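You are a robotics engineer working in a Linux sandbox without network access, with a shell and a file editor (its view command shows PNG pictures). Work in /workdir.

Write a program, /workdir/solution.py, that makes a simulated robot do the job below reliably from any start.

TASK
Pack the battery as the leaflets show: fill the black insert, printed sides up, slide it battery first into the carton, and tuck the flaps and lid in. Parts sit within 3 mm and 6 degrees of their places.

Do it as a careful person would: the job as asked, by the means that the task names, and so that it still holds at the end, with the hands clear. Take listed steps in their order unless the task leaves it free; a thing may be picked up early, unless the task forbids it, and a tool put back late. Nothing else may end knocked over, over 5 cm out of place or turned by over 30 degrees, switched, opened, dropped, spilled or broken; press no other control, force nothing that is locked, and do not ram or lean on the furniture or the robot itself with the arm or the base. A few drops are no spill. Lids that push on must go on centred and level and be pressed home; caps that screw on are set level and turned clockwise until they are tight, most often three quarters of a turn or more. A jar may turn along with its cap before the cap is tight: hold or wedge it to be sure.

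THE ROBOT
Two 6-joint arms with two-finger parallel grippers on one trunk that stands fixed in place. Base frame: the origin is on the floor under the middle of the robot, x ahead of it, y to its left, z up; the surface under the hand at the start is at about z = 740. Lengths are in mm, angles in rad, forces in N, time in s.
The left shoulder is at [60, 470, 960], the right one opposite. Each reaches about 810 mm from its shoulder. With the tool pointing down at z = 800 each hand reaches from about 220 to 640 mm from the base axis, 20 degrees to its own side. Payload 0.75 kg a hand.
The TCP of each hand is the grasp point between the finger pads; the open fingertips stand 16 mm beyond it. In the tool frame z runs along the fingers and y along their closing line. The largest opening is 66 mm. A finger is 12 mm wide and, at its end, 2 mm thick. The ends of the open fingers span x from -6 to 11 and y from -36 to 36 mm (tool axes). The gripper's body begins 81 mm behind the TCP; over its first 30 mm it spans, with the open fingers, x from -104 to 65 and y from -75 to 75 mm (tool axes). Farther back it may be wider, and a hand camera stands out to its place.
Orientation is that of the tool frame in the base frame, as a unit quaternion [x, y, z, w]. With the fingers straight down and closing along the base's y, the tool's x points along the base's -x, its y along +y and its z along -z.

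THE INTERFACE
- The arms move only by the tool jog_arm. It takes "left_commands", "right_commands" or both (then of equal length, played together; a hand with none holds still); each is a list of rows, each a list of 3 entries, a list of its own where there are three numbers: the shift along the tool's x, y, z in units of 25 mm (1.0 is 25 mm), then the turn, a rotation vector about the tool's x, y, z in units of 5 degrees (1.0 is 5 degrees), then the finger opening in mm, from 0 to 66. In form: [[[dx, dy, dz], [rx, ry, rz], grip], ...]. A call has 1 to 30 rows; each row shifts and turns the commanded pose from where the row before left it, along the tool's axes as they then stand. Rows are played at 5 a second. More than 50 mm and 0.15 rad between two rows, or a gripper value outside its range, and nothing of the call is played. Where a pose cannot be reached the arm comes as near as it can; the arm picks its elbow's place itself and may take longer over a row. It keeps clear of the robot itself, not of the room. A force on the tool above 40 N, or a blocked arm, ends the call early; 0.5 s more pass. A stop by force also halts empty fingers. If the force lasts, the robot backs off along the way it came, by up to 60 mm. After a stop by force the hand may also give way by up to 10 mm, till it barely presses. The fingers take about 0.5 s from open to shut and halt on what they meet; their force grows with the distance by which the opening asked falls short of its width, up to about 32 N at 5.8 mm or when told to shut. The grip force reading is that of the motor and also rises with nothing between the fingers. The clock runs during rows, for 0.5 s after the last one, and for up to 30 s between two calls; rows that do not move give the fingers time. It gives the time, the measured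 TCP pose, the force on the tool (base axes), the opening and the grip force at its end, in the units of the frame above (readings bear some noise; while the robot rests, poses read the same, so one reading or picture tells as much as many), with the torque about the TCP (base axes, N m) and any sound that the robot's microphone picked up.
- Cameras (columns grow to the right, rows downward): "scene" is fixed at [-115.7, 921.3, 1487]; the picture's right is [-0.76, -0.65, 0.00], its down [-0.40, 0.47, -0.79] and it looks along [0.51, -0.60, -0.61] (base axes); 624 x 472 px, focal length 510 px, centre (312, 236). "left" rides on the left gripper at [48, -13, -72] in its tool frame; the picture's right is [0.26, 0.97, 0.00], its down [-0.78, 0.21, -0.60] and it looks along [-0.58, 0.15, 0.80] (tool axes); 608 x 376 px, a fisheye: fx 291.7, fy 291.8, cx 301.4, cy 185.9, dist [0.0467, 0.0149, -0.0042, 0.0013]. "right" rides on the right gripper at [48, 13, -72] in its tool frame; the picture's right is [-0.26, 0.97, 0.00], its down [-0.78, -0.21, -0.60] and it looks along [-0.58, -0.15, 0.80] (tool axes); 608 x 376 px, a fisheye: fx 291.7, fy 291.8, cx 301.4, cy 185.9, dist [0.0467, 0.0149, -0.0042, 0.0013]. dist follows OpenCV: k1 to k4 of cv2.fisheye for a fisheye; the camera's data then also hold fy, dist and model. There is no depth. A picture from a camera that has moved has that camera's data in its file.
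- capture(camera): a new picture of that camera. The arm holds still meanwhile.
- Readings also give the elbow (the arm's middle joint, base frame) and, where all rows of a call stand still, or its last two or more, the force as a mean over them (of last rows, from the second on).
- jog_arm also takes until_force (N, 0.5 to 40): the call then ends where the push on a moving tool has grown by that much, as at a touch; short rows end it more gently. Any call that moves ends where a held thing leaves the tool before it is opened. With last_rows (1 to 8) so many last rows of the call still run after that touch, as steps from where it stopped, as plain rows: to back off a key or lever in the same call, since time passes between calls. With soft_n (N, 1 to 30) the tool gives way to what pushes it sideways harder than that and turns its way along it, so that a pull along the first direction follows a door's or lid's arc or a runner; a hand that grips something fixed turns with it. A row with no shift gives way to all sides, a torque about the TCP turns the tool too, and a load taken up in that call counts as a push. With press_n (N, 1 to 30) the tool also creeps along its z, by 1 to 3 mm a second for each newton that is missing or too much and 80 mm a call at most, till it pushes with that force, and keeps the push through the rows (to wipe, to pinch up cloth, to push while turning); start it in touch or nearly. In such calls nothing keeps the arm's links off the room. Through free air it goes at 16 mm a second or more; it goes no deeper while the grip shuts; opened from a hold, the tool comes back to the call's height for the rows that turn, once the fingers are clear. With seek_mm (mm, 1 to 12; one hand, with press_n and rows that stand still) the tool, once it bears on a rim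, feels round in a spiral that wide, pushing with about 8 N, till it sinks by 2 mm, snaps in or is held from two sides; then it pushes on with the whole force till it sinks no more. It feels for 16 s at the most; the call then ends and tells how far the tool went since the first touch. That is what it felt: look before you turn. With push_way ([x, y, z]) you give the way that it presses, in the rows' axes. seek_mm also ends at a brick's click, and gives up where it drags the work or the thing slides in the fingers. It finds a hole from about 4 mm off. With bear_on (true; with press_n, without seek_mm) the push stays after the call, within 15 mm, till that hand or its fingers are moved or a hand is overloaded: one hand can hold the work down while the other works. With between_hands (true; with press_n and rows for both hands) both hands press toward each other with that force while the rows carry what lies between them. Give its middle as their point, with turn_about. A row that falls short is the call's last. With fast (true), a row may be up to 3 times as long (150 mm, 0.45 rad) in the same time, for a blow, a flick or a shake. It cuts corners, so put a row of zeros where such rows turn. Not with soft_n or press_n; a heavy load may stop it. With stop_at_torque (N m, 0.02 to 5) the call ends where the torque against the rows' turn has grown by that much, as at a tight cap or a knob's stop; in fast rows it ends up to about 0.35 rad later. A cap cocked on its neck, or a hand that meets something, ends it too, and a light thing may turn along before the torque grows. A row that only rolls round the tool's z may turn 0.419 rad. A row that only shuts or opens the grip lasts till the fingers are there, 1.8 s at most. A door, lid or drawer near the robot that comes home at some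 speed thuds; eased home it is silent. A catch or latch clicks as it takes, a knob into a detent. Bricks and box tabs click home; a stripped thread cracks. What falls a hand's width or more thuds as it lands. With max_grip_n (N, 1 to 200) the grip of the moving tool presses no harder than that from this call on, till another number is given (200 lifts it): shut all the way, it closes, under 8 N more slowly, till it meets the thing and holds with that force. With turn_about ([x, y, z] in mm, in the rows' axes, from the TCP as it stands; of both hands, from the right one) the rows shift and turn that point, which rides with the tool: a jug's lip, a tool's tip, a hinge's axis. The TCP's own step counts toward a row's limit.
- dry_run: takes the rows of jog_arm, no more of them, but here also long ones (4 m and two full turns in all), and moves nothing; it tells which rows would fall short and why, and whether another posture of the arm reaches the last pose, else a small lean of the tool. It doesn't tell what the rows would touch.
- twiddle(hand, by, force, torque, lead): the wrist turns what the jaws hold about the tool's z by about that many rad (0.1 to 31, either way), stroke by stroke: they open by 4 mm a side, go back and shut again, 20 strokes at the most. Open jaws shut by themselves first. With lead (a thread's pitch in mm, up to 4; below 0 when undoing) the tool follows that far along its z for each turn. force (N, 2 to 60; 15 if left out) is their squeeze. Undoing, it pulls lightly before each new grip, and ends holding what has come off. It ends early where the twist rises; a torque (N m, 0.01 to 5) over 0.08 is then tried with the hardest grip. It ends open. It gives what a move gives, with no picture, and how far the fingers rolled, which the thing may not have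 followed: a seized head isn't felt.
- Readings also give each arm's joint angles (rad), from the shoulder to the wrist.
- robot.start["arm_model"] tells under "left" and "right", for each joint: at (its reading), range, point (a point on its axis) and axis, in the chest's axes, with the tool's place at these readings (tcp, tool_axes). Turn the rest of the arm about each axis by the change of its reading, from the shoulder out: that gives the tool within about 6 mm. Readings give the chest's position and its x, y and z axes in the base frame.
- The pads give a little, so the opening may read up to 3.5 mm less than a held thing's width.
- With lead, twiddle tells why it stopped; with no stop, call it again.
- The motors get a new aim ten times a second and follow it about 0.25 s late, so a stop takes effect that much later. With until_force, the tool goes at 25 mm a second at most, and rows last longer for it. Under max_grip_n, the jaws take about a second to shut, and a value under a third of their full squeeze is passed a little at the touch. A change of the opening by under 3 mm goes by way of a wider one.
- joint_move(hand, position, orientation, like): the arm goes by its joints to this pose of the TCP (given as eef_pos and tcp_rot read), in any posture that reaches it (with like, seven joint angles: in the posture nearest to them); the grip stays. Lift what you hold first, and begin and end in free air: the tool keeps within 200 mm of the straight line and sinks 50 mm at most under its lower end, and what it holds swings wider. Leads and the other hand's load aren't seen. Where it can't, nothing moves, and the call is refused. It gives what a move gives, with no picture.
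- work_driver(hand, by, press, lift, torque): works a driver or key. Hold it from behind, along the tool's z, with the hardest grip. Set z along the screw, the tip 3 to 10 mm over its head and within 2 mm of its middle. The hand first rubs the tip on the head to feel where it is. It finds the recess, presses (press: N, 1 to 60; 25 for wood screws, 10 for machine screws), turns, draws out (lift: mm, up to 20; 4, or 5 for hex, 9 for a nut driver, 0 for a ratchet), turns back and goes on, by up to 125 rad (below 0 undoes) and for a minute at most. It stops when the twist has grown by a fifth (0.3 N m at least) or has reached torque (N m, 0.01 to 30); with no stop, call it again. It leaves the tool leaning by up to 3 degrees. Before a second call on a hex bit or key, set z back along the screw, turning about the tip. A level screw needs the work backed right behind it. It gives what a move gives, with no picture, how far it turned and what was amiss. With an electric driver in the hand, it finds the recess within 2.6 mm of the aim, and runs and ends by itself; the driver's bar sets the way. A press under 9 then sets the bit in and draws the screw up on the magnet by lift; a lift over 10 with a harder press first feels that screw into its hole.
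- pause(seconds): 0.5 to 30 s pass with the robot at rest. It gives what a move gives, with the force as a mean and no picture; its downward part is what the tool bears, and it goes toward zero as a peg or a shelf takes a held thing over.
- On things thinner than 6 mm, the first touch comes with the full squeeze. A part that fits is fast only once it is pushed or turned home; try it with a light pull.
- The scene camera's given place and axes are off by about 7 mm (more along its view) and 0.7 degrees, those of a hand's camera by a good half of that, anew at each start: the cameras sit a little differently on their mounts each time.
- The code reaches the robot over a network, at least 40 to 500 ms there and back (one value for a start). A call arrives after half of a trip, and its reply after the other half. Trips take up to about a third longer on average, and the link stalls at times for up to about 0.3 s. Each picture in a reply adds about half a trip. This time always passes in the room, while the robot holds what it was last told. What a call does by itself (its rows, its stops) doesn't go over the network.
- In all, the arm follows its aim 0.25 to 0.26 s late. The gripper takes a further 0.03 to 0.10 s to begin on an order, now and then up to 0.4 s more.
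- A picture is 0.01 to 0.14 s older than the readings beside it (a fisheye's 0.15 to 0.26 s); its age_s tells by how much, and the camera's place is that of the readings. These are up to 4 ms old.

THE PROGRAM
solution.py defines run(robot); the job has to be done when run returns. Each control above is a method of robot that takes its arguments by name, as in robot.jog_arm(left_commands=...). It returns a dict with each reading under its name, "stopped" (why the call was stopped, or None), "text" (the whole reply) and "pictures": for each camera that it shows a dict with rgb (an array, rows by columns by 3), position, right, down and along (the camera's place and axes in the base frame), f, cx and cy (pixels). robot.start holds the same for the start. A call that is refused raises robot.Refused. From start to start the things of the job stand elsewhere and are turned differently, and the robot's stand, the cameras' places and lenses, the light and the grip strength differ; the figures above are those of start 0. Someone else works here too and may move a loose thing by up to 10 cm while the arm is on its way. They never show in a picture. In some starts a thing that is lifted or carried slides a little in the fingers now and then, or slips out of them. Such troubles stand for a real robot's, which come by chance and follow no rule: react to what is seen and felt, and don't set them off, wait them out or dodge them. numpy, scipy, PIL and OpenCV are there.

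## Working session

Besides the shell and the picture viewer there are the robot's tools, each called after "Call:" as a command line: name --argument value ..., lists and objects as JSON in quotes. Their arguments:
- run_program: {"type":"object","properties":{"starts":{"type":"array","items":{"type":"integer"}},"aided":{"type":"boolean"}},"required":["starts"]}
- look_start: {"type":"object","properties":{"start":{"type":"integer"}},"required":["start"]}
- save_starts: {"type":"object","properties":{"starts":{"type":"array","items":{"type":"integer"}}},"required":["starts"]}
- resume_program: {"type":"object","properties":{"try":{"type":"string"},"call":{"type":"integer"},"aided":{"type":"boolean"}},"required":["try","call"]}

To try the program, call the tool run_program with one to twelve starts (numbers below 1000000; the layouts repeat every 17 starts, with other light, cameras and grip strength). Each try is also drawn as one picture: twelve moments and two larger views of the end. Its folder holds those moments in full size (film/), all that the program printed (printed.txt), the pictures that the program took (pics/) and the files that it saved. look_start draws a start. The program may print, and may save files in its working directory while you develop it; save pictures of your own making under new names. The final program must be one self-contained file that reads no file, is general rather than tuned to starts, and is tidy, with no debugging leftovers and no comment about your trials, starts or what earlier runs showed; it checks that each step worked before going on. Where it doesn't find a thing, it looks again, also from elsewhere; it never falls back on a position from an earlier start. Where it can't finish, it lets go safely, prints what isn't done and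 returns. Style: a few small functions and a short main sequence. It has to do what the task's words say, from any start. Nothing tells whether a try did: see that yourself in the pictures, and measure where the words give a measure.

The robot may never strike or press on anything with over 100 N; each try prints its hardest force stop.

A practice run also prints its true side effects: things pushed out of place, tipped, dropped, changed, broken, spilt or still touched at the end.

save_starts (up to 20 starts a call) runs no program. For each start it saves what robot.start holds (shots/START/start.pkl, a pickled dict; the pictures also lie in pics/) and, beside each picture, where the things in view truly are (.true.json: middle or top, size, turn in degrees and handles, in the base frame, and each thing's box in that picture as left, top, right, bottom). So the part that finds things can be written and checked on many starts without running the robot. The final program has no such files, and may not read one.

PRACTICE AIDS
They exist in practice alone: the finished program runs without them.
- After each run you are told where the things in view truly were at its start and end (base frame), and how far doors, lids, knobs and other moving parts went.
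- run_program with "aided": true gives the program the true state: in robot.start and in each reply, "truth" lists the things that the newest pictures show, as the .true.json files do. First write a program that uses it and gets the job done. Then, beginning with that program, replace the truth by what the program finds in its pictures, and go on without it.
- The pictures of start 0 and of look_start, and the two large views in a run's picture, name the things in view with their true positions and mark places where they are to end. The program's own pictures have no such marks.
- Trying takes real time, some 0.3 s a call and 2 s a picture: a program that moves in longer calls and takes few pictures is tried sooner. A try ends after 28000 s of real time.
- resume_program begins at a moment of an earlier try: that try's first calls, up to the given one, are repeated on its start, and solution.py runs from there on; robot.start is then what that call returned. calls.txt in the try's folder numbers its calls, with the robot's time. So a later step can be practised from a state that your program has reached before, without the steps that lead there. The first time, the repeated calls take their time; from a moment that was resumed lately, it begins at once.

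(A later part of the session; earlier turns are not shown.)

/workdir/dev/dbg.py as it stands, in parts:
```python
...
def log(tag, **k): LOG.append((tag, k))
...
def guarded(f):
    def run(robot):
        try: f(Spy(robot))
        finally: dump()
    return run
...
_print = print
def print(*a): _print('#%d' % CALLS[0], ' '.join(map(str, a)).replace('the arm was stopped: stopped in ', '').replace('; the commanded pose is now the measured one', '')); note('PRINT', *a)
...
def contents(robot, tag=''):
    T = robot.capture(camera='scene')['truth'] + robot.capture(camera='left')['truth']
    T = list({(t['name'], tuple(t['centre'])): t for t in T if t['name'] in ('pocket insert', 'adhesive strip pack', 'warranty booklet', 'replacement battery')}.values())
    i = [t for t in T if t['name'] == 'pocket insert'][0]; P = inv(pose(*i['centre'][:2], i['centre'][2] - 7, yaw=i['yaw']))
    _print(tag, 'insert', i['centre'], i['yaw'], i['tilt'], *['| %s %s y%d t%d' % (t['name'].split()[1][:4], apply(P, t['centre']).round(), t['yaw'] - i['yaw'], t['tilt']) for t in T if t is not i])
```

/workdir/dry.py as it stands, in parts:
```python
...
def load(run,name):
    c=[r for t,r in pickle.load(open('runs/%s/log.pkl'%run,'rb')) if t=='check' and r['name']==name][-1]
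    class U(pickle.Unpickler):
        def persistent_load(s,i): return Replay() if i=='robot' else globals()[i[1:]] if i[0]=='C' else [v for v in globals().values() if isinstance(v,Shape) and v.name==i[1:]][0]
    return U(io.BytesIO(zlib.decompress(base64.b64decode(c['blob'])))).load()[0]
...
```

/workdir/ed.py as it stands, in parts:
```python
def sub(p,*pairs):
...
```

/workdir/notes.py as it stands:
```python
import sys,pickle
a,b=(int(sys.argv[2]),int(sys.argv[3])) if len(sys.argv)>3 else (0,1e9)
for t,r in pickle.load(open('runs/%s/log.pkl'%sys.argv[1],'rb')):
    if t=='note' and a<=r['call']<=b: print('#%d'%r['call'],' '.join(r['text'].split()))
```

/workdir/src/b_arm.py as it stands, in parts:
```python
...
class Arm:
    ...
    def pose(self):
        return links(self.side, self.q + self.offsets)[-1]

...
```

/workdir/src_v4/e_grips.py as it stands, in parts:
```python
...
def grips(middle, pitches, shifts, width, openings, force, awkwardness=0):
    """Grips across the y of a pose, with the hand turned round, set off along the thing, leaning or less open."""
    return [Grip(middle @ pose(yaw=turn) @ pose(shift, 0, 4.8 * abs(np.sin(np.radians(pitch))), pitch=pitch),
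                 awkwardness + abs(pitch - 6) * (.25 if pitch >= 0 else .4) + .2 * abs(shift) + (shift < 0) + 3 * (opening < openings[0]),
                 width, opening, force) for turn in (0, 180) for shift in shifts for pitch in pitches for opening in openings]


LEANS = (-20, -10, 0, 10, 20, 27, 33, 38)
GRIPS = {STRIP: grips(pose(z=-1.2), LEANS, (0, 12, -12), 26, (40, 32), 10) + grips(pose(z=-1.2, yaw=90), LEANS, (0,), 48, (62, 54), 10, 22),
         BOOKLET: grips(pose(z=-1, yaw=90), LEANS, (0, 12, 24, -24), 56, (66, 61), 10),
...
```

```bash
cd /workdir && python3 gr.py 046 | sed -n '/^strip/,/^booklet/p' | cut -c1-120; python3 notes.py 046_start24 160 176 | cut -c1-200; python3 - <<'E'
import pickle
for s in (17,18,19,24):
    L=pickle.load(open('runs/046_start%d/log.pkl'%s,'rb'))
    r=[r for t,r in L if t=='pic'][-1]
    print(s,[(t['name'],t.get('centre'),t.get('tilt')) for t in r['truth'] if 'centre' in t])
E
```

```text
strip
  046_17#45 l p10 plan -0.4 miss -1.9 rise 1.6 seen -1.7 w 25.8 |  True [-0.16 -0.62 0. -0.07 -1.18 0.14] 1.00 146/146
  046_17#70 l p10 plan -0.4 miss 0.3 rise 0.8 seen 0.7 w 25.3 |  True [-0.03 -0.29 0. -0.5 -1.26 -0.03] 1.00 146/146
  046_18#52 r p20 plan 0.4 miss 2.0 rise 0.3 seen 2.3 w 20.0 | PRINT Trying again: the  is not held
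  046_18#77 r p20 plan 0.4 miss 0.6 rise 0.6 seen 1.6 w 25.5 |  True [-0.61 -0.46 0. 0.3 -1.16 -0.34] 1.00 146/146
  046_18#102 r p10 plan -0.4 miss 1.3 rise 0.1 seen 0.9 w 25.2 |  False [ 1.69 -0.18 -0. -0.61 8.33 0.45] 0.57 82/146
  046_18#163 l p10 plan 0.0 miss 1.4 rise -0.1 seen 0.6 w 25.7 |  True [-0.86 -0.53 0. -1.15 0.73 0.09] 1.00 146/146
  046_19#66 r p20 plan 0.4 miss 1.1 rise 1.4 seen 1.5 w 25.5 |  True [-0.28 0.32 -0. 0.24 -0.6 -0.23] 1.00 146/146
  046_19#93 r p10 plan -0.4 miss 1.3 rise 0.6 seen 2.0 w 25.3 |  True [-0.32 -0.06 0. -0.75 -0.94 -0.39] 1.00 146/146
  046_22#27 l p10 plan -0.4 miss -1.3 rise 1.0 seen 0.2 w 25.4 |  True [ 0.59 0.73 -0. -0.43 -0.13 -0.12] 1.00 146/146
  046_22#57 l p10 plan -0.4 miss -2.0 rise 0.0 seen -1.6 w 25.5 |  True [ 0.08 -0.8 0. -0.5 -1.29 -0.31] 1.00 146/146
  046_23#51 l p10 plan -0.4 miss 1.1 rise -3.9 seen -2.8 w 25.4 |  True [ 0.47 0.43 -0. 0.1 0.15 -0.14] 1.00 146/146
  046_23#76 l p10 plan -0.4 miss -0.4 rise 0.1 seen -1.2 w 25.3 |  True [ 0.22 0.58 -0. 0.74 -0.03 -0.34] 1.00 146/146
  046_24#56 l p10 plan -0.4 miss 1.3 rise 2.6 seen 3.9 w 19.4 | PRINT Trying again: the  is not held
  046_24#72 l p10 plan -0.4 miss 0.3 rise 0.6 seen 1.1 w 25.4 |  True [ 0.31 0.31 -0. -0.16 -0.35 0.16] 1.00 146/146
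  046_24#92 l p10 plan -0.4 miss -1.1 rise 0.0 seen -1.0 w 25.3 |  True [ 0.16 -0.03 0. -0.9 0.47 0.07] 1.00 146/146
  046_26#63 l p20 plan 0.4 miss -4.2 rise 0.3 seen -3.2 w 25.5 |  True [ 0.26 -0.43 -0. 0.12 -0.06 -0.24] 1.00 146/146
  046_26#97 l p10 plan -0.4 miss -0.3 rise 0.1 seen 0.1 w 25.4 |  True [-0.37 -0.35 -0. -0.6 0.24 0.19] 1.00 146/146
  046_29#46 l p10 plan -0.4 miss 2.0 rise 0.3 seen 2.3 w 19.8 | PRINT Trying again: the  is not held
  046_29#65 l p10 plan -0.4 miss -2.2 rise 0.6 seen -1.2 w 25.3 |  True [ 0.63 0.25 0. 0.13 0.19 -0.22] 1.00 146/146
  046_29#86 l p10 plan -0.4 miss -1.1 rise 0.6 seen 0.0 w 25.3 |  True [-0.05 0.13 0. -0.94 0.75 0.48] 1.00 146/146
booklet
#160 track l battery True 0.95 200/208 [ 2.6 -0.79 0.62 0.05 0.01 0.16]
#162 track l battery True 0.93 195/208 [-0.37 0.61 0.19 0. 0.06 0.1 ]
#168 settle 5 [-0.32 0.34 0.33] [ 0.09 0.13 -0.03]
#170 fingers (31, 15) w 35.9 [ 0.38 -0.62 0.44] F 15.1
#170 GRASP left battery level [446.2 157.72 760.55 -0. -0.01 -87.55] grip [ 0. 0. 0.33 0. 10. 0. ] got [ 0.9 -0. -0.01]
#172 hold battery w 35.9 0.86 78/95 [ 1.37 -0.08 -0.57 -0.05 -0.44 -0.07] hand [-0.46 0.08 0.57 0.08 10.35 0.04]
#173 jog_arm stopped in row 10 (left hand): the held thing left the tool; the commanded []
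#175 fingers (36.2,) w 36.3 [0.34 0.23 0.04] F 0.1
17 [('pocket insert', [371.0, 489.0, 779.0], 0), ('replacement battery', [371.0, 529.0, 781.0], 0), ('warranty booklet', [371.0, 438.0, 780.0], 0), ('adhesive strip pack', [353.0, 440.0, 777.0], 0), ('open battery carton', [371.0, 490.0, 780.0], 0), ('tuck tongue', [371.0, 393.0, 788.0], None), ('carton lid', [371.0, 388.0, 780.0], None), ('dust flap', [416.0, 390.0, 781.0], None), ('dust flap', [326.0, 390.0, 781.0], None), ('parts rest', [431.0, 205.0, 750.0], 0), ('yellow cell nest', [525.0, -458.0, 746.0], 0), ('blue cell nest', [525.0, -373.0, 746.0], 0), ('white cell nest', [525.0, -288.0, 746.0], 0), ('leaflet', [723.0, 527.0, 873.0], 0), ('leaflet', [670.0, 57.0, 873.0], 0), ('long sample battery', [675.0, -453.0, 762.0], 0)]
18 [('pocket insert', [371.0, 339.0, 779.0], 0), ('replacement battery', [370.0, 380.0, 781.0], 0), ('warranty booklet', [371.0, 289.0, 780.0], 0), ('adhesive strip pack', [353.0, 290.0, 777.0], 0), ('open battery carton', [370.0, 340.0, 780.0], 0), ('tuck tongue', [370.0, 244.0, 788.0], None), ('carton lid', [370.0, 238.0, 780.0], None), ('dust flap', [415.0, 240.0, 781.0], None), ('dust flap', [325.0, 240.0, 781.0], None), ('parts rest', [483.0, -32.0, 750.0], 0), ('leaflet', [736.0, 385.0, 873.0], 0), ('leaflet', [675.0, -81.0, 873.0], 0)]
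19 [('pocket insert', [369.0, 439.0, 779.0], 0), ('replacement battery', [369.0, 478.0, 781.0], 0), ('warranty booklet', [370.0, 389.0, 780.0], 0), ('adhesive strip pack', [352.0, 388.0, 777.0], 0), ('adhesive strip pack', [388.0, 388.0, 777.0], 0), ('open battery carton', [370.0, 440.0, 780.0], 0), ('tuck tongue', [370.0, 344.0, 788.0], None), ('carton lid', [370.0, 338.0, 780.0], None), ('dust flap', [325.0, 340.0, 781.0], None), ('leaflet', [603.0, 482.0, 873.0], 0), ('blue cell nest', [525.0, -423.0, 746.0], 0), ('yellow cell nest', [525.0, -508.0, 746.0], 0), ('white cell nest', [525.0, -338.0, 746.0], 0), ('parts rest', [485.0, -13.0, 750.0], 0), ('short sample battery', [675.0, -425.0, 762.0], 0), ('long sample battery', [675.0, -503.0, 762.0], 0)]
24 [('pocket insert', [319.0, 489.0, 779.0], 0), ('replacement battery', [318.0, 528.0, 781.0], 0), ('warranty booklet', [318.0, 438.0, 780.0], 0), ('adhesive strip pack', [301.0, 438.0, 777.0], 0), ('adhesive strip pack', [336.0, 438.0, 777.0], 0), ('open battery carton', [320.0, 490.0, 780.0], 0), ('tuck tongue', [320.0, 394.0, 788.0], None), ('carton lid', [320.0, 388.0, 780.0], None), ('dust flap', [365.0, 390.0, 781.0], None), ('dust flap', [275.0, 390.0, 781.0], None), ('leaflet', [549.0, 523.0, 873.0], 0), ('parts rest', [452.0, 65.0, 750.0], 0), ('leaflet', [656.0, 64.0, 873.0], 0)]
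```

```bash
cd /workdir && python3 - <<'E'
from ed import sub
sub('src/e_grips.py','grips(pose(z=-1.2), LEANS','grips(pose(z=-1.8), LEANS','grips(pose(z=-1.2, yaw=90), LEANS','grips(pose(z=-1.8, yaw=90), LEANS')
E
cat > dev/z1.py <<'E'
_run = run
def run(robot):
    _run(robot)
    if robot.start.get('truth'):
        try: contents(robot, 'END')
        except Exception as e: _print('no end truth', e)
run = guarded(run)
E
grep -n "raised\|misses" src/f_cell.py; cat t31.py | head -30; python3 build.py z1.py
```

```text
179:        """A grip raised till the fingertips just bear on what is there; that and earlier tries count against it."""
181:        raised = max(0, -1.2 - self.clearance(apply(self.place(thing), tips)).min())
182:        misses = grip.force > 0 and tips[:, 2].min() + raised > thing.shape.size[2] - 2.2
184:        return grip._replace(hand=up(grip.hand, raised), awkwardness=np.inf if misses else grip.awkwardness + 6 * raised + 4 * tries)
exec(open("dry.py").read().split("if __name__")[0])
rng=np.random.default_rng(int(sys.argv[1]) if len(sys.argv)>1 else 0) if 'sys' in dir() else np.random.default_rng(0)
for n in LAY:
    out=[]
    for k in range(4):
        c=fresh(n);t0=time.time()
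        set_out_insert(c,c.parts)
        i=k
        for p in c.parts[:i]: p.seated=True
        p=c.parts[i];s=rng.uniform(.15,.85);xy=(1-s)*p.pose[:2,3]+s*(c.insert.pose@p.seat)[:2,3]+rng.normal(0,5,2)
        flat=pose(*xy,760,yaw=heading(p.pose)+rng.normal(0,15))
        gaps=c.clearance(apply(flat,grid(2,1/5).reshape(-1,3)*p.shape.size),p,*c.parts)
        p.pose=up(flat,-gaps.min())
        if gaps[12]>gaps.min()+1: out.append('(edge)')
        try:
            for t in range(3):
                try: 
                    find_strays=lambda c:0
                    load_carton(c);break
                except Trouble as e:
                    if 'hemmed' not in str(e) or t==2: raise
                    p.lost=False;p.doubt=LEVEL;out.append('drag')
            out.append('ok')
        except Trouble as e: out.append('%s@%s:%s/%s'%(p.shape.name,p.pose[:3,3].round(),e,[f.name for f in traceback.extract_tb(e.__traceback__)][2:]))
    print(n,*out,flush=True)
```

```bash
cd /workdir && timeout 500 python3 dry.py 2>&1 | tail -20 | cut -c1-200
```

```text
l y-90 p5 s12 m1 [[-0.    1.   -0.   12.3 ]
 [-1.   -0.   -0.09  0.  ]
 [-0.09  0.    1.    9.62]
 [ 0.    0.    0.    1.  ]]
Traceback (most recent call last):
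  File "/workdir/dry.py", line 27, in <module>
    start_insert(c)
    ^^^^^^^^^^^^
NameError: name 'start_insert' is not defined. Did you mean: 'set_out_insert'?
```

```bash
cd /workdir && cat dry.py; timeout 550 python3 t31.py 1 2>&1 | tail -20 | cut -c1-200
```

```text
# kinematic dry run of the planning layer: no vision, arms go where they are told
from t8 import *
import io,zlib,base64,traceback
def load(run,name):
    c=[r for t,r in pickle.load(open('runs/%s/log.pkl'%run,'rb')) if t=='check' and r['name']==name][-1]
    class U(pickle.Unpickler):
        def persistent_load(s,i): return Replay() if i=='robot' else globals()[i[1:]] if i[0]=='C' else [v for v in globals().values() if isinstance(v,Shape) and v.name==i[1:]][0]
    return U(io.BytesIO(zlib.decompress(base64.b64decode(c['blob'])))).load()[0]
PATH=[]
def _follow(self,path,free=True):
    for q in path: PATH.append((self.side,links(self.side,q+self.offsets)[-1],self.load,self.hold))
    self.q=self.aim=path[-1]
def _fingers(self,opening,force=200,rows=3): self.grip=opening;self.width=opening+5.5*(rows==6)
def _jump(self,t): self.q=self.aim=self.solve(t)
Arm.follow=_follow;Arm.fingers=_fingers;Arm.jump=_jump;Arm.settle=lambda s,*a:0
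Cell.look=lambda s,a:0;Cell.sight=lambda s,*a:0;Cell.track=lambda s,*a:True;Cell.check_hold=lambda s,*a:0
import off,sys;off.lies_in_pocket=lambda *a:True;off.find_strays=lambda c:0
def fresh(n):
    i,r,k=LAY[n];c=Cell(Replay())
    c.insert.pose=c.insert.home=pose(*i[:2],740,yaw=i[2]);c.rest.pose=pose(*r[:2],740,yaw=r[2]);c.carton.pose=pose(*k,770.5,yaw=180)
    c.parts=[Thing(s,c.rest.pose@st,seat) for s,st,seat in CONTENTS]
    for t in (c.insert,c.rest,c.carton,*c.parts): c.belief.forget(t,LEVEL)
    return c
if __name__=='__main__':
    c=load('039_start3','start_insert')
    o=c.choose(c.insert,FULL_GRIPS,entry(c.carton,90));print(desc(o),o[2].hand)
    start_insert(c)
0 (edge) ok (edge) ok (edge) ok (edge) ok
1 (edge) ok (edge) ok (edge) ok ok
2 ok ok ok drag ok
3 (edge) ok (edge) ok ok (edge) ok
4 (edge) ok ok (edge) ok (edge) ok
5 (edge) ok (edge) ok (edge) ok (edge) ok
6 (edge) ok ok (edge) ok ok
7 (edge) ok ok (edge) ok (edge) ok
8 (edge) ok (edge) ok (edge) ok ok
9 (edge) ok (edge) ok (edge) ok (edge) ok
10 ok (edge) ok (edge) ok ok
11 ok (edge) ok (edge) ok (edge) ok
12 (edge) ok ok ok ok
13 (edge) ok (edge) ok (edge) ok (edge) ok
14 ok (edge) ok (edge) ok (edge) ok
15 ok (edge) ok (edge) ok (edge) ok
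16 ok ok (edge) ok ok
```

Call:
run_program --starts '[23,20,21,25,27,28,30,31,32,33]' --aided true

```text
start 23: the program ran to its end; ended at 608 s after 286 calls; force stops 0; side effects: none; picture: runs/047_start23/film.png
truly, at the start (base frame, mm): pocket insert middle [270.0, 175.0, 747.0], turned -78.0 degrees; replacement battery middle [421.0, 94.0, 762.0], turned -87.0 degrees; warranty booklet middle [429.0, -95.0, 761.0], turned -87.0 degrees; adhesive strip pack middle [395.0, -7.0, 761.0], turned -87.0 degrees; adhesive strip pack middle [455.0, -4.0, 761.0], turned -87.0 degrees; open battery carton middle [320.0, 390.0, 780.0], turned 180.0 degrees; dust flap middle [376.0, 282.0, 781.0], turned to 105.0 degrees (shut 0.0, open 150.0); carton lid middle [320.0, 281.0, 769.0], turned to 100.0 degrees (shut 0.0, open 175.0); tuck tongue middle [320.0, 266.0, 768.0], turned to 80.0 degrees (shut -20.0, open 90.0); dust flap middle [264.0, 282.0, 781.0], turned to 105.0 degrees (shut 0.0, open 150.0); parts rest middle [425.0, 4.0, 750.0], turned -87.0 degrees; leaflet middle [633.0, 426.0, 873.0], turned -88.0 degrees; leaflet middle [615.0, -35.0, 873.0], turned -95.0 degrees; white cell nest middle [475.0, -388.0, 746.0], turned -90.0 degrees
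truly, at the end (base frame, mm): open battery carton middle [319.0, 390.0, 780.0], turned 180.0 degrees; tuck tongue middle [319.0, 294.0, 788.0], turned to -7.4 degrees (shut -20.0, open 90.0); carton lid middle [319.0, 288.0, 780.0], turned to 11.5 degrees (shut 0.0, open 175.0); white cell nest middle [475.0, -388.0, 746.0], turned -90.0 degrees; blue cell nest middle [475.0, -473.0, 746.0], turned -90.0 degrees; yellow cell nest middle [475.0, -558.0, 746.0], turned -90.0 degrees; leaflet middle [633.0, 426.0, 873.0], turned -88.0 degrees; slim sample battery middle [625.0, -397.0, 762.0], turned 0.0 degrees; short sample battery middle [625.0, -475.0, 762.0], turned 0.0 degrees; cell rest middle [625.0, -475.0, 750.0], turned -90.0 degrees; long sample battery middle [625.0, -553.0, 762.0], turned 0.0 degrees
truly, parts that move: dust flap turns from 0 (shut) to 150 (open) degrees: 105 at the start, 105 to 105 on the way, 105 at the end; carton lid turns from 0 (shut) to 175 (open) degrees: 100 at the start, -0 to 100.2 on the way, 11.5 at the end; tuck tongue turns from -20 (shut) to 90 (open) degrees: 80 at the start, -25 to 80 on the way, -7.4 at the end; dust flap turns from 0 (shut) to 150 (open) degrees: 105 at the start, 105 to 105 on the way, 105 at the end; dust flap turns from 0 (shut) to 150 (open) degrees: 105 at the start, 5.7 to 105 on the way, 5.7 at the end; dust flap turns from 0 (shut) to 150 (open) degrees: 105 at the start, -0 to 105 on the way, 5.7 at the end; dust flap turns from 0 (shut) to 150 (open) degrees: 105 at the start, -0 to 105 on the way, 5.7 at the end
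#284 The battery is packed.
END insert [321.0, 388.0, 779.0] -90.0 0 | batt [-40.   0.   9.] y-1 t0 | book [50. -0.  8.] y0 t0

start 20: the program ran to its end; ended at 568 s after 273 calls; force stops 0; side effects: none; picture: runs/047_start20/film.png
truly, at the start (base frame, mm): pocket insert middle [255.0, 59.0, 747.0], turned -95.0 degrees; replacement battery middle [392.0, 47.0, 762.0], turned -79.0 degrees; warranty booklet middle [430.0, -139.0, 761.0], turned -79.0 degrees; adhesive strip pack middle [383.0, -57.0, 761.0], turned -79.0 degrees; adhesive strip pack middle [441.0, -45.0, 761.0], turned -79.0 degrees; open battery carton middle [320.0, 340.0, 780.0], turned 180.0 degrees; parts rest middle [410.0, -41.0, 750.0], turned -79.0 degrees; dust flap middle [264.0, 232.0, 781.0], turned to 105.0 degrees (shut 0.0, open 150.0); tuck tongue middle [320.0, 216.0, 768.0], turned to 80.0 degrees (shut -20.0, open 90.0); carton lid middle [320.0, 231.0, 769.0], turned to 100.0 degrees (shut 0.0, open 175.0); dust flap middle [376.0, 232.0, 781.0], turned to 105.0 degrees (shut 0.0, open 150.0); leaflet middle [672.0, -74.0, 873.0], turned -90.0 degrees; white cell nest middle [475.0, -438.0, 746.0], turned -90.0 degrees
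truly, at the end (base frame, mm): open battery carton middle [319.0, 340.0, 780.0], turned 180.0 degrees; tuck tongue middle [319.0, 244.0, 788.0], turned to -7.2 degrees (shut -20.0, open 90.0); carton lid middle [319.0, 238.0, 780.0], turned to 11.3 degrees (shut 0.0, open 175.0); white cell nest middle [475.0, -438.0, 746.0], turned -90.0 degrees; blue cell nest middle [475.0, -523.0, 746.0], turned -90.0 degrees; yellow cell nest middle [475.0, -608.0, 746.0], turned -90.0 degrees; leaflet middle [655.0, 375.0, 873.0], turned -82.0 degrees; slim sample battery middle [625.0, -447.0, 762.0], turned 0.0 degrees; short sample battery middle [625.0, -525.0, 762.0], turned 0.0 degrees; cell rest middle [625.0, -525.0, 750.0], turned -90.0 degrees; long sample battery middle [625.0, -603.0, 762.0], turned 0.0 degrees; folded red t-shirt middle [370.0, 798.0, 769.0], turned -89.0 degrees; folded grey t-shirt middle [366.0, 788.0, 749.0], turned -91.0 degrees
truly, parts that move: dust flap turns from 0 (shut) to 150 (open) degrees: 105 at the start, -0 to 105 on the way, 38.9 at the end; tuck tongue turns from -20 (shut) to 90 (open) degrees: 80 at the start, -25 to 80.1 on the way, -7.2 at the end; carton lid turns from 0 (shut) to 175 (open) degrees: 100 at the start, -0 to 100.3 on the way, 11.3 at the end; dust flap turns from 0 (shut) to 150 (open) degrees: 105 at the start, 105 to 105 on the way, 105 at the end; dust flap turns from 0 (shut) to 150 (open) degrees: 105 at the start, 5.6 to 105 on the way, 5.6 at the end; dust flap turns from 0 (shut) to 150 (open) degrees: 105 at the start, 105 to 105 on the way, 105 at the end; dust flap turns from 0 (shut) to 150 (open) degrees: 105 at the start, 105 to 105 on the way, 105 at the end; dust flap turns from 0 (shut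) to 150 (open) degrees: 105 at the start, -0 to 105 on the way, 5.6 at the end
#271 The battery is packed.
END insert [321.0, 339.0, 779.0] -90.0 0 | batt [-40.   0.   9.] y0 t0 | book [51.  0.  8.] y0 t0

start 21: the program ran to its end; ended at 510 s after 256 calls; force stops 0; side effects: none; picture: runs/047_start21/film.png
truly, at the start (base frame, mm): pocket insert middle [242.0, 241.0, 747.0], turned -99.0 degrees; replacement battery middle [450.0, 200.0, 762.0], turned -91.0 degrees; warranty booklet middle [447.0, 10.0, 761.0], turned -91.0 degrees; adhesive strip pack middle [419.0, 101.0, 761.0], turned -91.0 degrees; adhesive strip pack middle [479.0, 100.0, 761.0], turned -91.0 degrees; open battery carton middle [320.0, 490.0, 780.0], turned 180.0 degrees; yellow cell nest middle [475.0, -458.0, 746.0], turned -90.0 degrees; carton lid middle [320.0, 381.0, 769.0], turned to 100.0 degrees (shut 0.0, open 175.0); tuck tongue middle [320.0, 366.0, 768.0], turned to 80.0 degrees (shut -20.0, open 90.0); dust flap middle [264.0, 382.0, 781.0], turned to 105.0 degrees (shut 0.0, open 150.0); blue cell nest middle [475.0, -373.0, 746.0], turned -90.0 degrees; long sample battery middle [625.0, -453.0, 762.0], turned 0.0 degrees; leaflet middle [673.0, 528.0, 873.0], turned -101.0 degrees; short sample battery middle [625.0, -375.0, 762.0], turned 0.0 degrees; white cell nest middle [475.0, -288.0, 746.0], turned -90.0 degrees; cell rest middle [625.0, -375.0, 750.0], turned -90.0 degrees
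truly, at the end (base frame, mm): open battery carton middle [320.0, 490.0, 780.0], turned -180.0 degrees; tuck tongue middle [320.0, 394.0, 788.0], turned to -7.5 degrees (shut -20.0, open 90.0); carton lid middle [320.0, 388.0, 780.0], turned to 11.6 degrees (shut 0.0, open 175.0); yellow cell nest middle [475.0, -458.0, 746.0], turned -90.0 degrees; blue cell nest middle [475.0, -373.0, 746.0], turned -90.0 degrees; white cell nest middle [475.0, -288.0, 746.0], turned -90.0 degrees; long sample battery middle [625.0, -453.0, 762.0], turned 0.0 degrees; short sample battery middle [625.0, -375.0, 762.0], turned 0.0 degrees; cell rest middle [625.0, -375.0, 750.0], turned -90.0 degrees; leaflet middle [673.0, 528.0, 873.0], turned -101.0 degrees; slim sample battery middle [625.0, -297.0, 762.0], turned 0.0 degrees; parts rest middle [449.0, 110.0, 750.0], turned -91.0 degrees
truly, parts that move: carton lid turns from 0 (shut) to 175 (open) degrees: 100 at the start, -0 to 100.2 on the way, 11.6 at the end; tuck tongue turns from -20 (shut) to 90 (open) degrees: 80 at the start, -25 to 80.1 on the way, -7.5 at the end; dust flap turns from 0 (shut) to 150 (open) degrees: 105 at the start, 105 to 105 on the way, 105 at the end; dust flap turns from 0 (shut) to 150 (open) degrees: 105 at the start, -0 to 105 on the way, 5.7 at the end; dust flap turns from 0 (shut) to 150 (open) degrees: 105 at the start, 105 to 105 on the way, 105 at the end; dust flap turns from 0 (shut) to 150 (open) degrees: 105 at the start, -0 to 105 on the way, 5.7 at the end
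#254 The battery is packed.
no end truth list index out of range

start 25: the program ran to its end; ended at 521 s after 278 calls; force stops 0; side effects: none; picture: runs/047_start25/film.png
truly, at the start (base frame, mm): pocket insert middle [302.0, 167.0, 747.0], turned -88.0 degrees; replacement battery middle [444.0, 164.0, 762.0], turned -84.0 degrees; warranty booklet middle [463.0, -25.0, 761.0], turned -84.0 degrees; adhesive strip pack middle [424.0, 61.0, 761.0], turned -84.0 degrees; adhesive strip pack middle [484.0, 68.0, 761.0], turned -84.0 degrees; open battery carton middle [370.0, 490.0, 780.0], turned 180.0 degrees; dust flap middle [314.0, 382.0, 781.0], turned to 105.0 degrees (shut 0.0, open 150.0); tuck tongue middle [370.0, 366.0, 768.0], turned to 80.0 degrees (shut -20.0, open 90.0); dust flap middle [426.0, 382.0, 781.0], turned to 105.0 degrees (shut 0.0, open 150.0); carton lid middle [370.0, 381.0, 769.0], turned to 100.0 degrees (shut 0.0, open 175.0); parts rest middle [453.0, 75.0, 750.0], turned -84.0 degrees; leaflet middle [646.0, 530.0, 873.0], turned -86.0 degrees; white cell nest middle [525.0, -288.0, 746.0], turned -90.0 degrees
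truly, at the end (base frame, mm): open battery carton middle [369.0, 490.0, 780.0], turned 180.0 degrees; tuck tongue middle [369.0, 394.0, 788.0], turned to -7.6 degrees (shut -20.0, open 90.0); carton lid middle [369.0, 388.0, 780.0], turned to 11.8 degrees (shut 0.0, open 175.0); yellow cell nest middle [525.0, -458.0, 746.0], turned -90.0 degrees; blue cell nest middle [525.0, -373.0, 746.0], turned -90.0 degrees; white cell nest middle [525.0, -288.0, 746.0], turned -90.0 degrees; leaflet middle [646.0, 530.0, 873.0], turned -86.0 degrees; long sample battery middle [675.0, -453.0, 762.0], turned 0.0 degrees; short sample battery middle [675.0, -375.0, 762.0], turned 0.0 degrees; cell rest middle [675.0, -375.0, 750.0], turned -90.0 degrees; slim sample battery middle [675.0, -297.0, 762.0], turned 0.0 degrees
truly, parts that move: dust flap turns from 0 (shut) to 150 (open) degrees: 105 at the start, 35.8 to 105 on the way, 40.4 at the end; tuck tongue turns from -20 (shut) to 90 (open) degrees: 80 at the start, -25 to 80 on the way, -7.6 at the end; dust flap turns from 0 (shut) to 150 (open) degrees: 105 at the start, 105 to 105 on the way, 105 at the end; carton lid turns from 0 (shut) to 175 (open) degrees: 100 at the start, -0 to 100.2 on the way, 11.8 at the end; dust flap turns from 0 (shut) to 150 (open) degrees: 105 at the start, 105 to 105 on the way, 105 at the end; dust flap turns from 0 (shut) to 150 (open) degrees: 105 at the start, 105 to 105 on the way, 105 at the end; dust flap turns from 0 (shut) to 150 (open) degrees: 105 at the start, 105 to 105 on the way, 105 at the end; dust flap turns from 0 (shut) to 150 (open) degrees: 105 at the start, -0 to 105 on the way, 5.8 at the end
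#276 The battery is packed.
END insert [367.0, 489.0, 779.0] -90.0 0 | batt [-41.   0.   9.] y1 t0 | book [50.  0.  8.] y0 t0

start 27: the program ran to its end; ended at 419 s after 242 calls; force stops 0; side effects: none; picture: runs/047_start27/film.png
truly, at the start (base frame, mm): pocket insert middle [338.0, 189.0, 747.0], turned -79.0 degrees; replacement battery middle [542.0, 271.0, 762.0], turned -105.0 degrees; warranty booklet middle [493.0, 88.0, 761.0], turned -105.0 degrees; adhesive strip pack middle [487.0, 182.0, 761.0], turned -105.0 degrees; adhesive strip pack middle [545.0, 167.0, 761.0], turned -105.0 degrees; open battery carton middle [420.0, 490.0, 780.0], turned 180.0 degrees; dust flap middle [476.0, 382.0, 781.0], turned to 105.0 degrees (shut 0.0, open 150.0); carton lid middle [420.0, 381.0, 769.0], turned to 100.0 degrees (shut 0.0, open 175.0); tuck tongue middle [420.0, 366.0, 768.0], turned to 80.0 degrees (shut -20.0, open 90.0); dust flap middle [364.0, 382.0, 781.0], turned to 105.0 degrees (shut 0.0, open 150.0); parts rest middle [519.0, 184.0, 750.0], turned -105.0 degrees; leaflet middle [735.0, 521.0, 873.0], turned -90.0 degrees; white cell nest middle [575.0, -288.0, 746.0], turned -90.0 degrees; leaflet middle [745.0, 73.0, 873.0], turned -93.0 degrees
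truly, at the end (base frame, mm): open battery carton middle [419.0, 490.0, 780.0], turned -180.0 degrees; tuck tongue middle [419.0, 394.0, 788.0], turned to -7.4 degrees (shut -20.0, open 90.0); carton lid middle [419.0, 388.0, 780.0], turned to 11.6 degrees (shut 0.0, open 175.0); yellow cell nest middle [575.0, -458.0, 746.0], turned -90.0 degrees; blue cell nest middle [575.0, -373.0, 746.0], turned -90.0 degrees; white cell nest middle [575.0, -288.0, 746.0], turned -90.0 degrees; parts rest middle [519.0, 184.0, 750.0], turned -105.0 degrees; leaflet middle [735.0, 521.0, 873.0], turned -90.0 degrees
truly, parts that move: dust flap turns from 0 (shut) to 150 (open) degrees: 105 at the start, 105 to 105 on the way, 105 at the end; carton lid turns from 0 (shut) to 175 (open) degrees: 100 at the start, -0 to 100.2 on the way, 11.6 at the end; tuck tongue turns from -20 (shut) to 90 (open) degrees: 80 at the start, -25 to 80.1 on the way, -7.4 at the end; dust flap turns from 0 (shut) to 150 (open) degrees: 105 at the start, 1.7 to 105 on the way, 5.7 at the end; dust flap turns from 0 (shut) to 150 (open) degrees: 105 at the start, 5.7 to 105 on the way, 5.7 at the end; dust flap turns from 0 (shut) to 150 (open) degrees: 105 at the start, -0 to 105 on the way, 5.7 at the end; dust flap turns from 0 (shut) to 150 (open) degrees: 105 at the start, 105 to 105 on the way, 105 at the end; dust flap turns from 0 (shut) to 150 (open) degrees: 105 at the start, 105 to 105 on the way, 105 at the end
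#240 The battery is packed.
END insert [422.0, 489.0, 779.0] -90.0 0 | batt [-41.   0.   9.] y0 t0 | book [49.  0.  8.] y0 t0 | stri [ 49. -18.   5.] y0 t0

start 28: the program ran to its end; ended at 622 s after 287 calls; force stops 0; side effects: none; picture: runs/047_start28/film.png
truly, at the start (base frame, mm): pocket insert middle [389.0, -64.0, 747.0], turned 91.0 degrees; replacement battery middle [568.0, 184.0, 762.0], turned -96.0 degrees; warranty booklet middle [548.0, -5.0, 761.0], turned -96.0 degrees; adhesive strip pack middle [528.0, 88.0, 761.0], turned -96.0 degrees; adhesive strip pack middle [587.0, 81.0, 761.0], turned -96.0 degrees; open battery carton middle [470.0, 390.0, 780.0], turned 180.0 degrees; tuck tongue middle [470.0, 266.0, 768.0], turned to 80.0 degrees (shut -20.0, open 90.0); carton lid middle [470.0, 281.0, 769.0], turned to 100.0 degrees (shut 0.0, open 175.0); parts rest middle [559.0, 94.0, 750.0], turned -96.0 degrees; dust flap middle [526.0, 282.0, 781.0], turned to 105.0 degrees (shut 0.0, open 150.0)
truly, at the end (base frame, mm): open battery carton middle [469.0, 390.0, 780.0], turned 180.0 degrees; tuck tongue middle [469.0, 294.0, 788.0], turned to -7.4 degrees (shut -20.0, open 90.0); carton lid middle [469.0, 288.0, 780.0], turned to 11.5 degrees (shut 0.0, open 175.0); white cell nest middle [625.0, -388.0, 746.0], turned -90.0 degrees; blue cell nest middle [625.0, -473.0, 746.0], turned -90.0 degrees; yellow cell nest middle [625.0, -558.0, 746.0], turned -90.0 degrees
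truly, parts that move: tuck tongue turns from -20 (shut) to 90 (open) degrees: 80 at the start, -25 to 80.1 on the way, -7.4 at the end; carton lid turns from 0 (shut) to 175 (open) degrees: 100 at the start, -0 to 100.2 on the way, 11.5 at the end; dust flap turns from 0 (shut) to 150 (open) degrees: 105 at the start, 5.7 to 105 on the way, 5.7 at the end; dust flap turns from 0 (shut) to 150 (open) degrees: 105 at the start, 27.4 to 105 on the way, 39 at the end; dust flap turns from 0 (shut) to 150 (open) degrees: 105 at the start, 105 to 105 on the way, 105 at the end; dust flap turns from 0 (shut) to 150 (open) degrees: 105 at the start, 105 to 105 on the way, 105 at the end; dust flap turns from 0 (shut) to 150 (open) degrees: 105 at the start, 105 to 105 on the way, 105 at the end; dust flap turns from 0 (shut) to 150 (open) degrees: 105 at the start, -0 to 105 on the way, 5.7 at the end
#285 The battery is packed.
END insert [470.0, 389.0, 779.0] -89.0 0 | batt [-41.  -0.   9.] y0 t0 | book [50. -1.  8.] y0 t0 | stri [ 49. -19.   5.] y0 t0

start 30: the program ran to its end; ended at 497 s after 261 calls; force stops 0; side effects: none; picture: runs/047_start30/film.png
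truly, at the start (base frame, mm): pocket insert middle [227.0, 86.0, 747.0], turned -74.0 degrees; replacement battery middle [412.0, 129.0, 762.0], turned -99.0 degrees; warranty booklet middle [383.0, -59.0, 761.0], turned -99.0 degrees; adhesive strip pack middle [367.0, 34.0, 761.0], turned -99.0 degrees; adhesive strip pack middle [427.0, 25.0, 761.0], turned -99.0 degrees; open battery carton middle [320.0, 440.0, 780.0], turned 180.0 degrees; dust flap middle [376.0, 332.0, 781.0], turned to 105.0 degrees (shut 0.0, open 150.0); tuck tongue middle [320.0, 316.0, 768.0], turned to 80.0 degrees (shut -20.0, open 90.0); parts rest middle [399.0, 40.0, 750.0], turned -99.0 degrees; carton lid middle [320.0, 331.0, 769.0], turned to 100.0 degrees (shut 0.0, open 175.0); dust flap middle [264.0, 332.0, 781.0], turned to 105.0 degrees (shut 0.0, open 150.0); leaflet middle [649.0, 14.0, 873.0], turned -92.0 degrees; white cell nest middle [475.0, -338.0, 746.0], turned -90.0 degrees; leaflet middle [653.0, 476.0, 873.0], turned -88.0 degrees; blue cell nest middle [475.0, -423.0, 746.0], turned -90.0 degrees; slim sample battery middle [625.0, -347.0, 762.0], turned 0.0 degrees
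truly, at the end (base frame, mm): open battery carton middle [319.0, 440.0, 780.0], turned 180.0 degrees; tuck tongue middle [319.0, 343.0, 788.0], turned to -7.5 degrees (shut -20.0, open 90.0); carton lid middle [319.0, 338.0, 780.0], turned to 11.7 degrees (shut 0.0, open 175.0); blue cell nest middle [475.0, -423.0, 746.0], turned -90.0 degrees; yellow cell nest middle [475.0, -508.0, 746.0], turned -90.0 degrees; white cell nest middle [475.0, -338.0, 746.0], turned -90.0 degrees; leaflet middle [653.0, 476.0, 873.0], turned -88.0 degrees; short sample battery middle [625.0, -425.0, 762.0], turned 0.0 degrees; long sample battery middle [625.0, -503.0, 762.0], turned 0.0 degrees; slim sample battery middle [625.0, -347.0, 762.0], turned 0.0 degrees; cell rest middle [625.0, -425.0, 750.0], turned -90.0 degrees
truly, parts that move: dust flap turns from 0 (shut) to 150 (open) degrees: 105 at the start, 105 to 105 on the way, 105 at the end; tuck tongue turns from -20 (shut) to 90 (open) degrees: 80 at the start, -25 to 80.1 on the way, -7.5 at the end; carton lid turns from 0 (shut) to 175 (open) degrees: 100 at the start, -0 to 127.2 on the way, 11.7 at the end; dust flap turns from 0 (shut) to 150 (open) degrees: 105 at the start, 105 to 105 on the way, 105 at the end; dust flap turns from 0 (shut) to 150 (open) degrees: 105 at the start, 5.8 to 105 on the way, 5.8 at the end; dust flap turns from 0 (shut) to 150 (open) degrees: 105 at the start, 105 to 105 on the way, 105 at the end; dust flap turns from 0 (shut) to 150 (open) degrees: 105 at the start, 105 to 105 on the way, 105 at the end; dust flap turns from 0 (shut) to 150 (open) degrees: 105 at the start, 105 to 105 on the way, 105 at the end
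#203 Trying again: row 12 (left hand): the held thing left the tool
#259 The battery is packed.
END insert [318.0, 439.0, 779.0] -90.0 0 | batt [-40.   0.   9.] y0 t0 | book [50.  1.  8.] y0 t0

start 31: the program ran to its end; ended at 554 s after 280 calls; force stops 0; side effects: none; picture: runs/047_start31/film.png
truly, at the start (base frame, mm): pocket insert middle [332.0, 37.0, 747.0], turned 90.0 degrees; replacement battery middle [459.0, 208.0, 762.0], turned -88.0 degrees; warranty booklet middle [467.0, 19.0, 761.0], turned -88.0 degrees; adhesive strip pack middle [433.0, 107.0, 761.0], turned -88.0 degrees; adhesive strip pack middle [493.0, 110.0, 761.0], turned -88.0 degrees; open battery carton middle [320.0, 440.0, 780.0], turned 180.0 degrees; dust flap middle [376.0, 332.0, 781.0], turned to 105.0 degrees (shut 0.0, open 150.0); tuck tongue middle [320.0, 316.0, 768.0], turned to 80.0 degrees (shut -20.0, open 90.0); carton lid middle [320.0, 331.0, 769.0], turned to 100.0 degrees (shut 0.0, open 175.0); dust flap middle [264.0, 332.0, 781.0], turned to 105.0 degrees (shut 0.0, open 150.0); parts rest middle [463.0, 118.0, 750.0], turned -88.0 degrees; leaflet middle [676.0, 15.0, 873.0], turned -85.0 degrees; leaflet middle [666.0, 482.0, 873.0], turned -97.0 degrees; white cell nest middle [475.0, -338.0, 746.0], turned -90.0 degrees
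truly, at the end (base frame, mm): open battery carton middle [320.0, 440.0, 780.0], turned 180.0 degrees; tuck tongue middle [320.0, 344.0, 788.0], turned to -7.4 degrees (shut -20.0, open 90.0); carton lid middle [320.0, 338.0, 780.0], turned to 11.5 degrees (shut 0.0, open 175.0); blue cell nest middle [475.0, -423.0, 746.0], turned -90.0 degrees; yellow cell nest middle [475.0, -508.0, 746.0], turned -90.0 degrees; white cell nest middle [475.0, -338.0, 746.0], turned -90.0 degrees; short sample battery middle [625.0, -425.0, 762.0], turned 0.0 degrees; long sample battery middle [625.0, -503.0, 762.0], turned 0.0 degrees; leaflet middle [666.0, 482.0, 873.0], turned -97.0 degrees; slim sample battery middle [625.0, -347.0, 762.0], turned 0.0 degrees; cell rest middle [625.0, -425.0, 750.0], turned -90.0 degrees; parts rest middle [463.0, 118.0, 750.0], turned -88.0 degrees
truly, parts that move: dust flap turns from 0 (shut) to 150 (open) degrees: 105 at the start, -0 to 105 on the way, 5.7 at the end; tuck tongue turns from -20 (shut) to 90 (open) degrees: 80 at the start, -25 to 80.1 on the way, -7.4 at the end; carton lid turns from 0 (shut) to 175 (open) degrees: 100 at the start, -0 to 100.3 on the way, 11.5 at the end; dust flap turns from 0 (shut) to 150 (open) degrees: 105 at the start, -0 to 105 on the way, 5.7 at the end; dust flap turns from 0 (shut) to 150 (open) degrees: 105 at the start, 21.1 to 105 on the way, 21.1 at the end; dust flap turns from 0 (shut) to 150 (open) degrees: 105 at the start, 105 to 105 on the way, 105 at the end; dust flap turns from 0 (shut) to 150 (open) degrees: 105 at the start, 105 to 105 on the way, 105 at the end; dust flap turns from 0 (shut) to 150 (open) degrees: 105 at the start, 105 to 105 on the way, 105 at the end
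#38 Trying again: row 9 (left hand): the held thing left the tool
#278 The battery is packed.
END insert [319.0, 439.0, 779.0] -89.0 0 | batt [-41.   1.   9.] y0 t0 | book [51.  0.  8.] y0 t0

start 32: the program ran to its end; ended at 727 s after 317 calls; force stops 0; side effects: none; picture: runs/047_start32/film.png
truly, at the start (base frame, mm): pocket insert middle [353.0, 66.0, 747.0], turned 75.0 degrees; replacement battery middle [530.0, 178.0, 762.0], turned -85.0 degrees; warranty booklet middle [547.0, -11.0, 761.0], turned -85.0 degrees; adhesive strip pack middle [509.0, 76.0, 761.0], turned -85.0 degrees; adhesive strip pack middle [569.0, 81.0, 761.0], turned -85.0 degrees; open battery carton middle [420.0, 490.0, 780.0], turned 180.0 degrees; parts rest middle [538.0, 88.0, 750.0], turned -85.0 degrees; tuck tongue middle [420.0, 366.0, 768.0], turned to 80.0 degrees (shut -20.0, open 90.0); white cell nest middle [575.0, -288.0, 746.0], turned -90.0 degrees; carton lid middle [420.0, 381.0, 769.0], turned to 100.0 degrees (shut 0.0, open 175.0); dust flap middle [476.0, 382.0, 781.0], turned to 105.0 degrees (shut 0.0, open 150.0); blue cell nest middle [575.0, -373.0, 746.0], turned -90.0 degrees
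truly, at the end (base frame, mm): open battery carton middle [420.0, 490.0, 780.0], turned 180.0 degrees; tuck tongue middle [420.0, 393.0, 788.0], turned to -7.8 degrees (shut -20.0, open 90.0); carton lid middle [420.0, 388.0, 780.0], turned to 12.0 degrees (shut 0.0, open 175.0); yellow cell nest middle [575.0, -458.0, 746.0], turned -90.0 degrees; blue cell nest middle [575.0, -373.0, 746.0], turned -90.0 degrees; white cell nest middle [575.0, -288.0, 746.0], turned -90.0 degrees; leaflet middle [689.0, 530.0, 873.0], turned -87.0 degrees
truly, parts that move: tuck tongue turns from -20 (shut) to 90 (open) degrees: 80 at the start, -25 to 80.1 on the way, -7.8 at the end; carton lid turns from 0 (shut) to 175 (open) degrees: 100 at the start, -0 to 100.2 on the way, 12 at the end; dust flap turns from 0 (shut) to 150 (open) degrees: 105 at the start, 5.9 to 105 on the way, 5.9 at the end; dust flap turns from 0 (shut) to 150 (open) degrees: 105 at the start, -0 to 105 on the way, 5.9 at the end; dust flap turns from 0 (shut) to 150 (open) degrees: 105 at the start, -0 to 105 on the way, 5.9 at the end; dust flap turns from 0 (shut) to 150 (open) degrees: 105 at the start, 105 to 105 on the way, 105 at the end; dust flap turns from 0 (shut) to 150 (open) degrees: 105 at the start, 105 to 105 on the way, 105 at the end
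#67 Trying again: the strip pack is not held
#104 Trying again: the strip pack does not lie in its pocket
#117 Trying again: the strip pack is out of reach
#128 Trying again: the strip pack was hemmed in
#315 The battery is packed.
END insert [421.0, 489.0, 779.0] -90.0 0 | batt [-40.   0.   9.] y0 t0 | book [50.  0.  8.] y0 t0

start 33: the program ran to its end; ended at 423 s after 224 calls; force stops 0; side effects: none; picture: runs/047_start33/film.png
truly, at the start (base frame, mm): pocket insert middle [281.0, 132.0, 747.0], turned -71.0 degrees; replacement battery middle [488.0, 283.0, 762.0], turned -85.0 degrees; warranty booklet middle [506.0, 94.0, 761.0], turned -85.0 degrees; adhesive strip pack middle [468.0, 181.0, 761.0], turned -85.0 degrees; adhesive strip pack middle [528.0, 186.0, 761.0], turned -85.0 degrees; open battery carton middle [370.0, 540.0, 780.0], turned 180.0 degrees; dust flap middle [314.0, 432.0, 781.0], turned to 105.0 degrees (shut 0.0, open 150.0); tuck tongue middle [370.0, 416.0, 768.0], turned to 80.0 degrees (shut -20.0, open 90.0); carton lid middle [370.0, 431.0, 769.0], turned to 100.0 degrees (shut 0.0, open 175.0); dust flap middle [426.0, 432.0, 781.0], turned to 105.0 degrees (shut 0.0, open 150.0); parts rest middle [497.0, 194.0, 750.0], turned -85.0 degrees; leaflet middle [645.0, 576.0, 873.0], turned -87.0 degrees; white cell nest middle [525.0, -238.0, 746.0], turned -90.0 degrees
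truly, at the end (base frame, mm): open battery carton middle [369.0, 540.0, 780.0], turned 180.0 degrees; tuck tongue middle [369.0, 444.0, 788.0], turned to -7.4 degrees (shut -20.0, open 90.0); carton lid middle [369.0, 438.0, 780.0], turned to 11.5 degrees (shut 0.0, open 175.0); yellow cell nest middle [525.0, -408.0, 746.0], turned -90.0 degrees; blue cell nest middle [525.0, -323.0, 746.0], turned -90.0 degrees; white cell nest middle [525.0, -238.0, 746.0], turned -90.0 degrees; leaflet middle [645.0, 576.0, 873.0], turned -87.0 degrees; parts rest middle [497.0, 194.0, 750.0], turned -85.0 degrees; long sample battery middle [675.0, -403.0, 762.0], turned 0.0 degrees; short sample battery middle [675.0, -325.0, 762.0], turned 0.0 degrees; cell rest middle [675.0, -325.0, 750.0], turned -90.0 degrees
truly, parts that move: dust flap turns from 0 (shut) to 150 (open) degrees: 105 at the start, 1.7 to 105 on the way, 5.7 at the end; tuck tongue turns from -20 (shut) to 90 (open) degrees: 80 at the start, -25 to 80 on the way, -7.4 at the end; carton lid turns from 0 (shut) to 175 (open) degrees: 100 at the start, -0 to 100.2 on the way, 11.5 at the end; dust flap turns from 0 (shut) to 150 (open) degrees: 105 at the start, 105 to 105 on the way, 105 at the end; dust flap turns from 0 (shut) to 150 (open) degrees: 105 at the start, -0 to 105 on the way, 5.7 at the end; dust flap turns from 0 (shut) to 150 (open) degrees: 105 at the start, -0 to 105 on the way, 38.1 at the end; dust flap turns from 0 (shut) to 150 (open) degrees: 105 at the start, 105 to 105 on the way, 105 at the end; dust flap turns from 0 (shut) to 150 (open) degrees: 105 at the start, 105 to 105 on the way, 105 at the end
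#222 The battery is packed.
END insert [369.0, 539.0, 779.0] -90.0 0 | book [51. -1.  8.] y0 t0
```

```bash
cd /workdir && grep -l -a "click" runs/*/log.pkl runs/*/printed.txt runs/*/calls.txt 2>/dev/null | head; grep -a -h -o "heard: [a-z, ]*" runs/04[67]*/log.pkl | sort | uniq -c; ls *.md *.txt dev 2>/dev/null | tr '\n' ' '; python3 - <<'E'
import pickle
L=pickle.load(open('runs/047_start33/log.pkl','rb'))
r=[r for t,r in L if t=='pic'][-1]
for t in r['truth']:
    if t['name'] in ('tuck tongue','carton lid','dust flap','open battery carton'): print(t)
E
ls runs/047_start33/film
```

```text
runs/006_start5/log.pkl
runs/008_start0/log.pkl
runs/009_start0/log.pkl
runs/014_start5/log.pkl
runs/018_start0/log.pkl
runs/019_start0/log.pkl
runs/020_start0/log.pkl
runs/020_start5/log.pkl
runs/021_start0/log.pkl
runs/023_start0/log.pkl
    138 heard: thud
     18 heard: thud, thud
      6 heard: thud, thud, thud
      6 heard: thud, thud, thud, thud
dev: base0.py base1.py dbg.py e1.py e2.py e3.py e4.py edge0.py kin.py p1.py p2.py p3.py p4.py p5.py r1.py r2.py r3.py x1.py x2.py x3.py x4.py x5.py y1.py y2.py y3.py y4.py y5.py y6.py y7.py z1.py {'name': 'open battery carton', 'centre': [369.0, 540.0, 780.0], 'size': [109.0, 198.0, 20.0], 'yaw': 180.0, 'tilt': 0, 'foot_top_z': [770.0, 790.0]}
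{'name': 'tuck tongue', 'centre': [369.0, 444.0, 788.0], 'handles': [[369.0, 449.0, 788.0]], 'moves': 'turns', 'axis': [1.0, 0.0, 0.0], 'pivot': [369.0, 437.0, 787.0], 'now': -7.4, 'shut_open': [-20.0, 90.0]}
{'name': 'carton lid', 'centre': [369.0, 438.0, 780.0], 'handles': [[369.0, 437.0, 787.0]], 'moves': 'turns', 'axis': [1.0, 0.0, 0.0], 'pivot': [369.0, 440.0, 771.0], 'now': 11.5, 'shut_open': [0.0, 175.0]}
{'name': 'dust flap', 'centre': [324.0, 440.0, 781.0], 'handles': [[330.0, 440.0, 781.0]], 'moves': 'turns', 'axis': [0.0, 0.0, -1.0], 'pivot': [316.0, 441.0, 781.0], 'now': 5.7, 'shut_open': [0.0, 150.0]}
{'name': 'dust flap', 'centre': [414.0, 440.0, 781.0], 'handles': [[408.0, 440.0, 781.0]], 'moves': 'turns', 'axis': [0.0, 0.0, 1.0], 'pivot': [423.0, 441.0, 781.0], 'now': 5.7, 'shut_open': [0.0, 150.0]}
00_0s.png
01_29s.png
02_52s.png
03_74s.png
04_97s.png
05_125s.png
06_157s.png
07_198s.png
08_249s.png
09_299s.png
10_375s.png
11_423s.png
```

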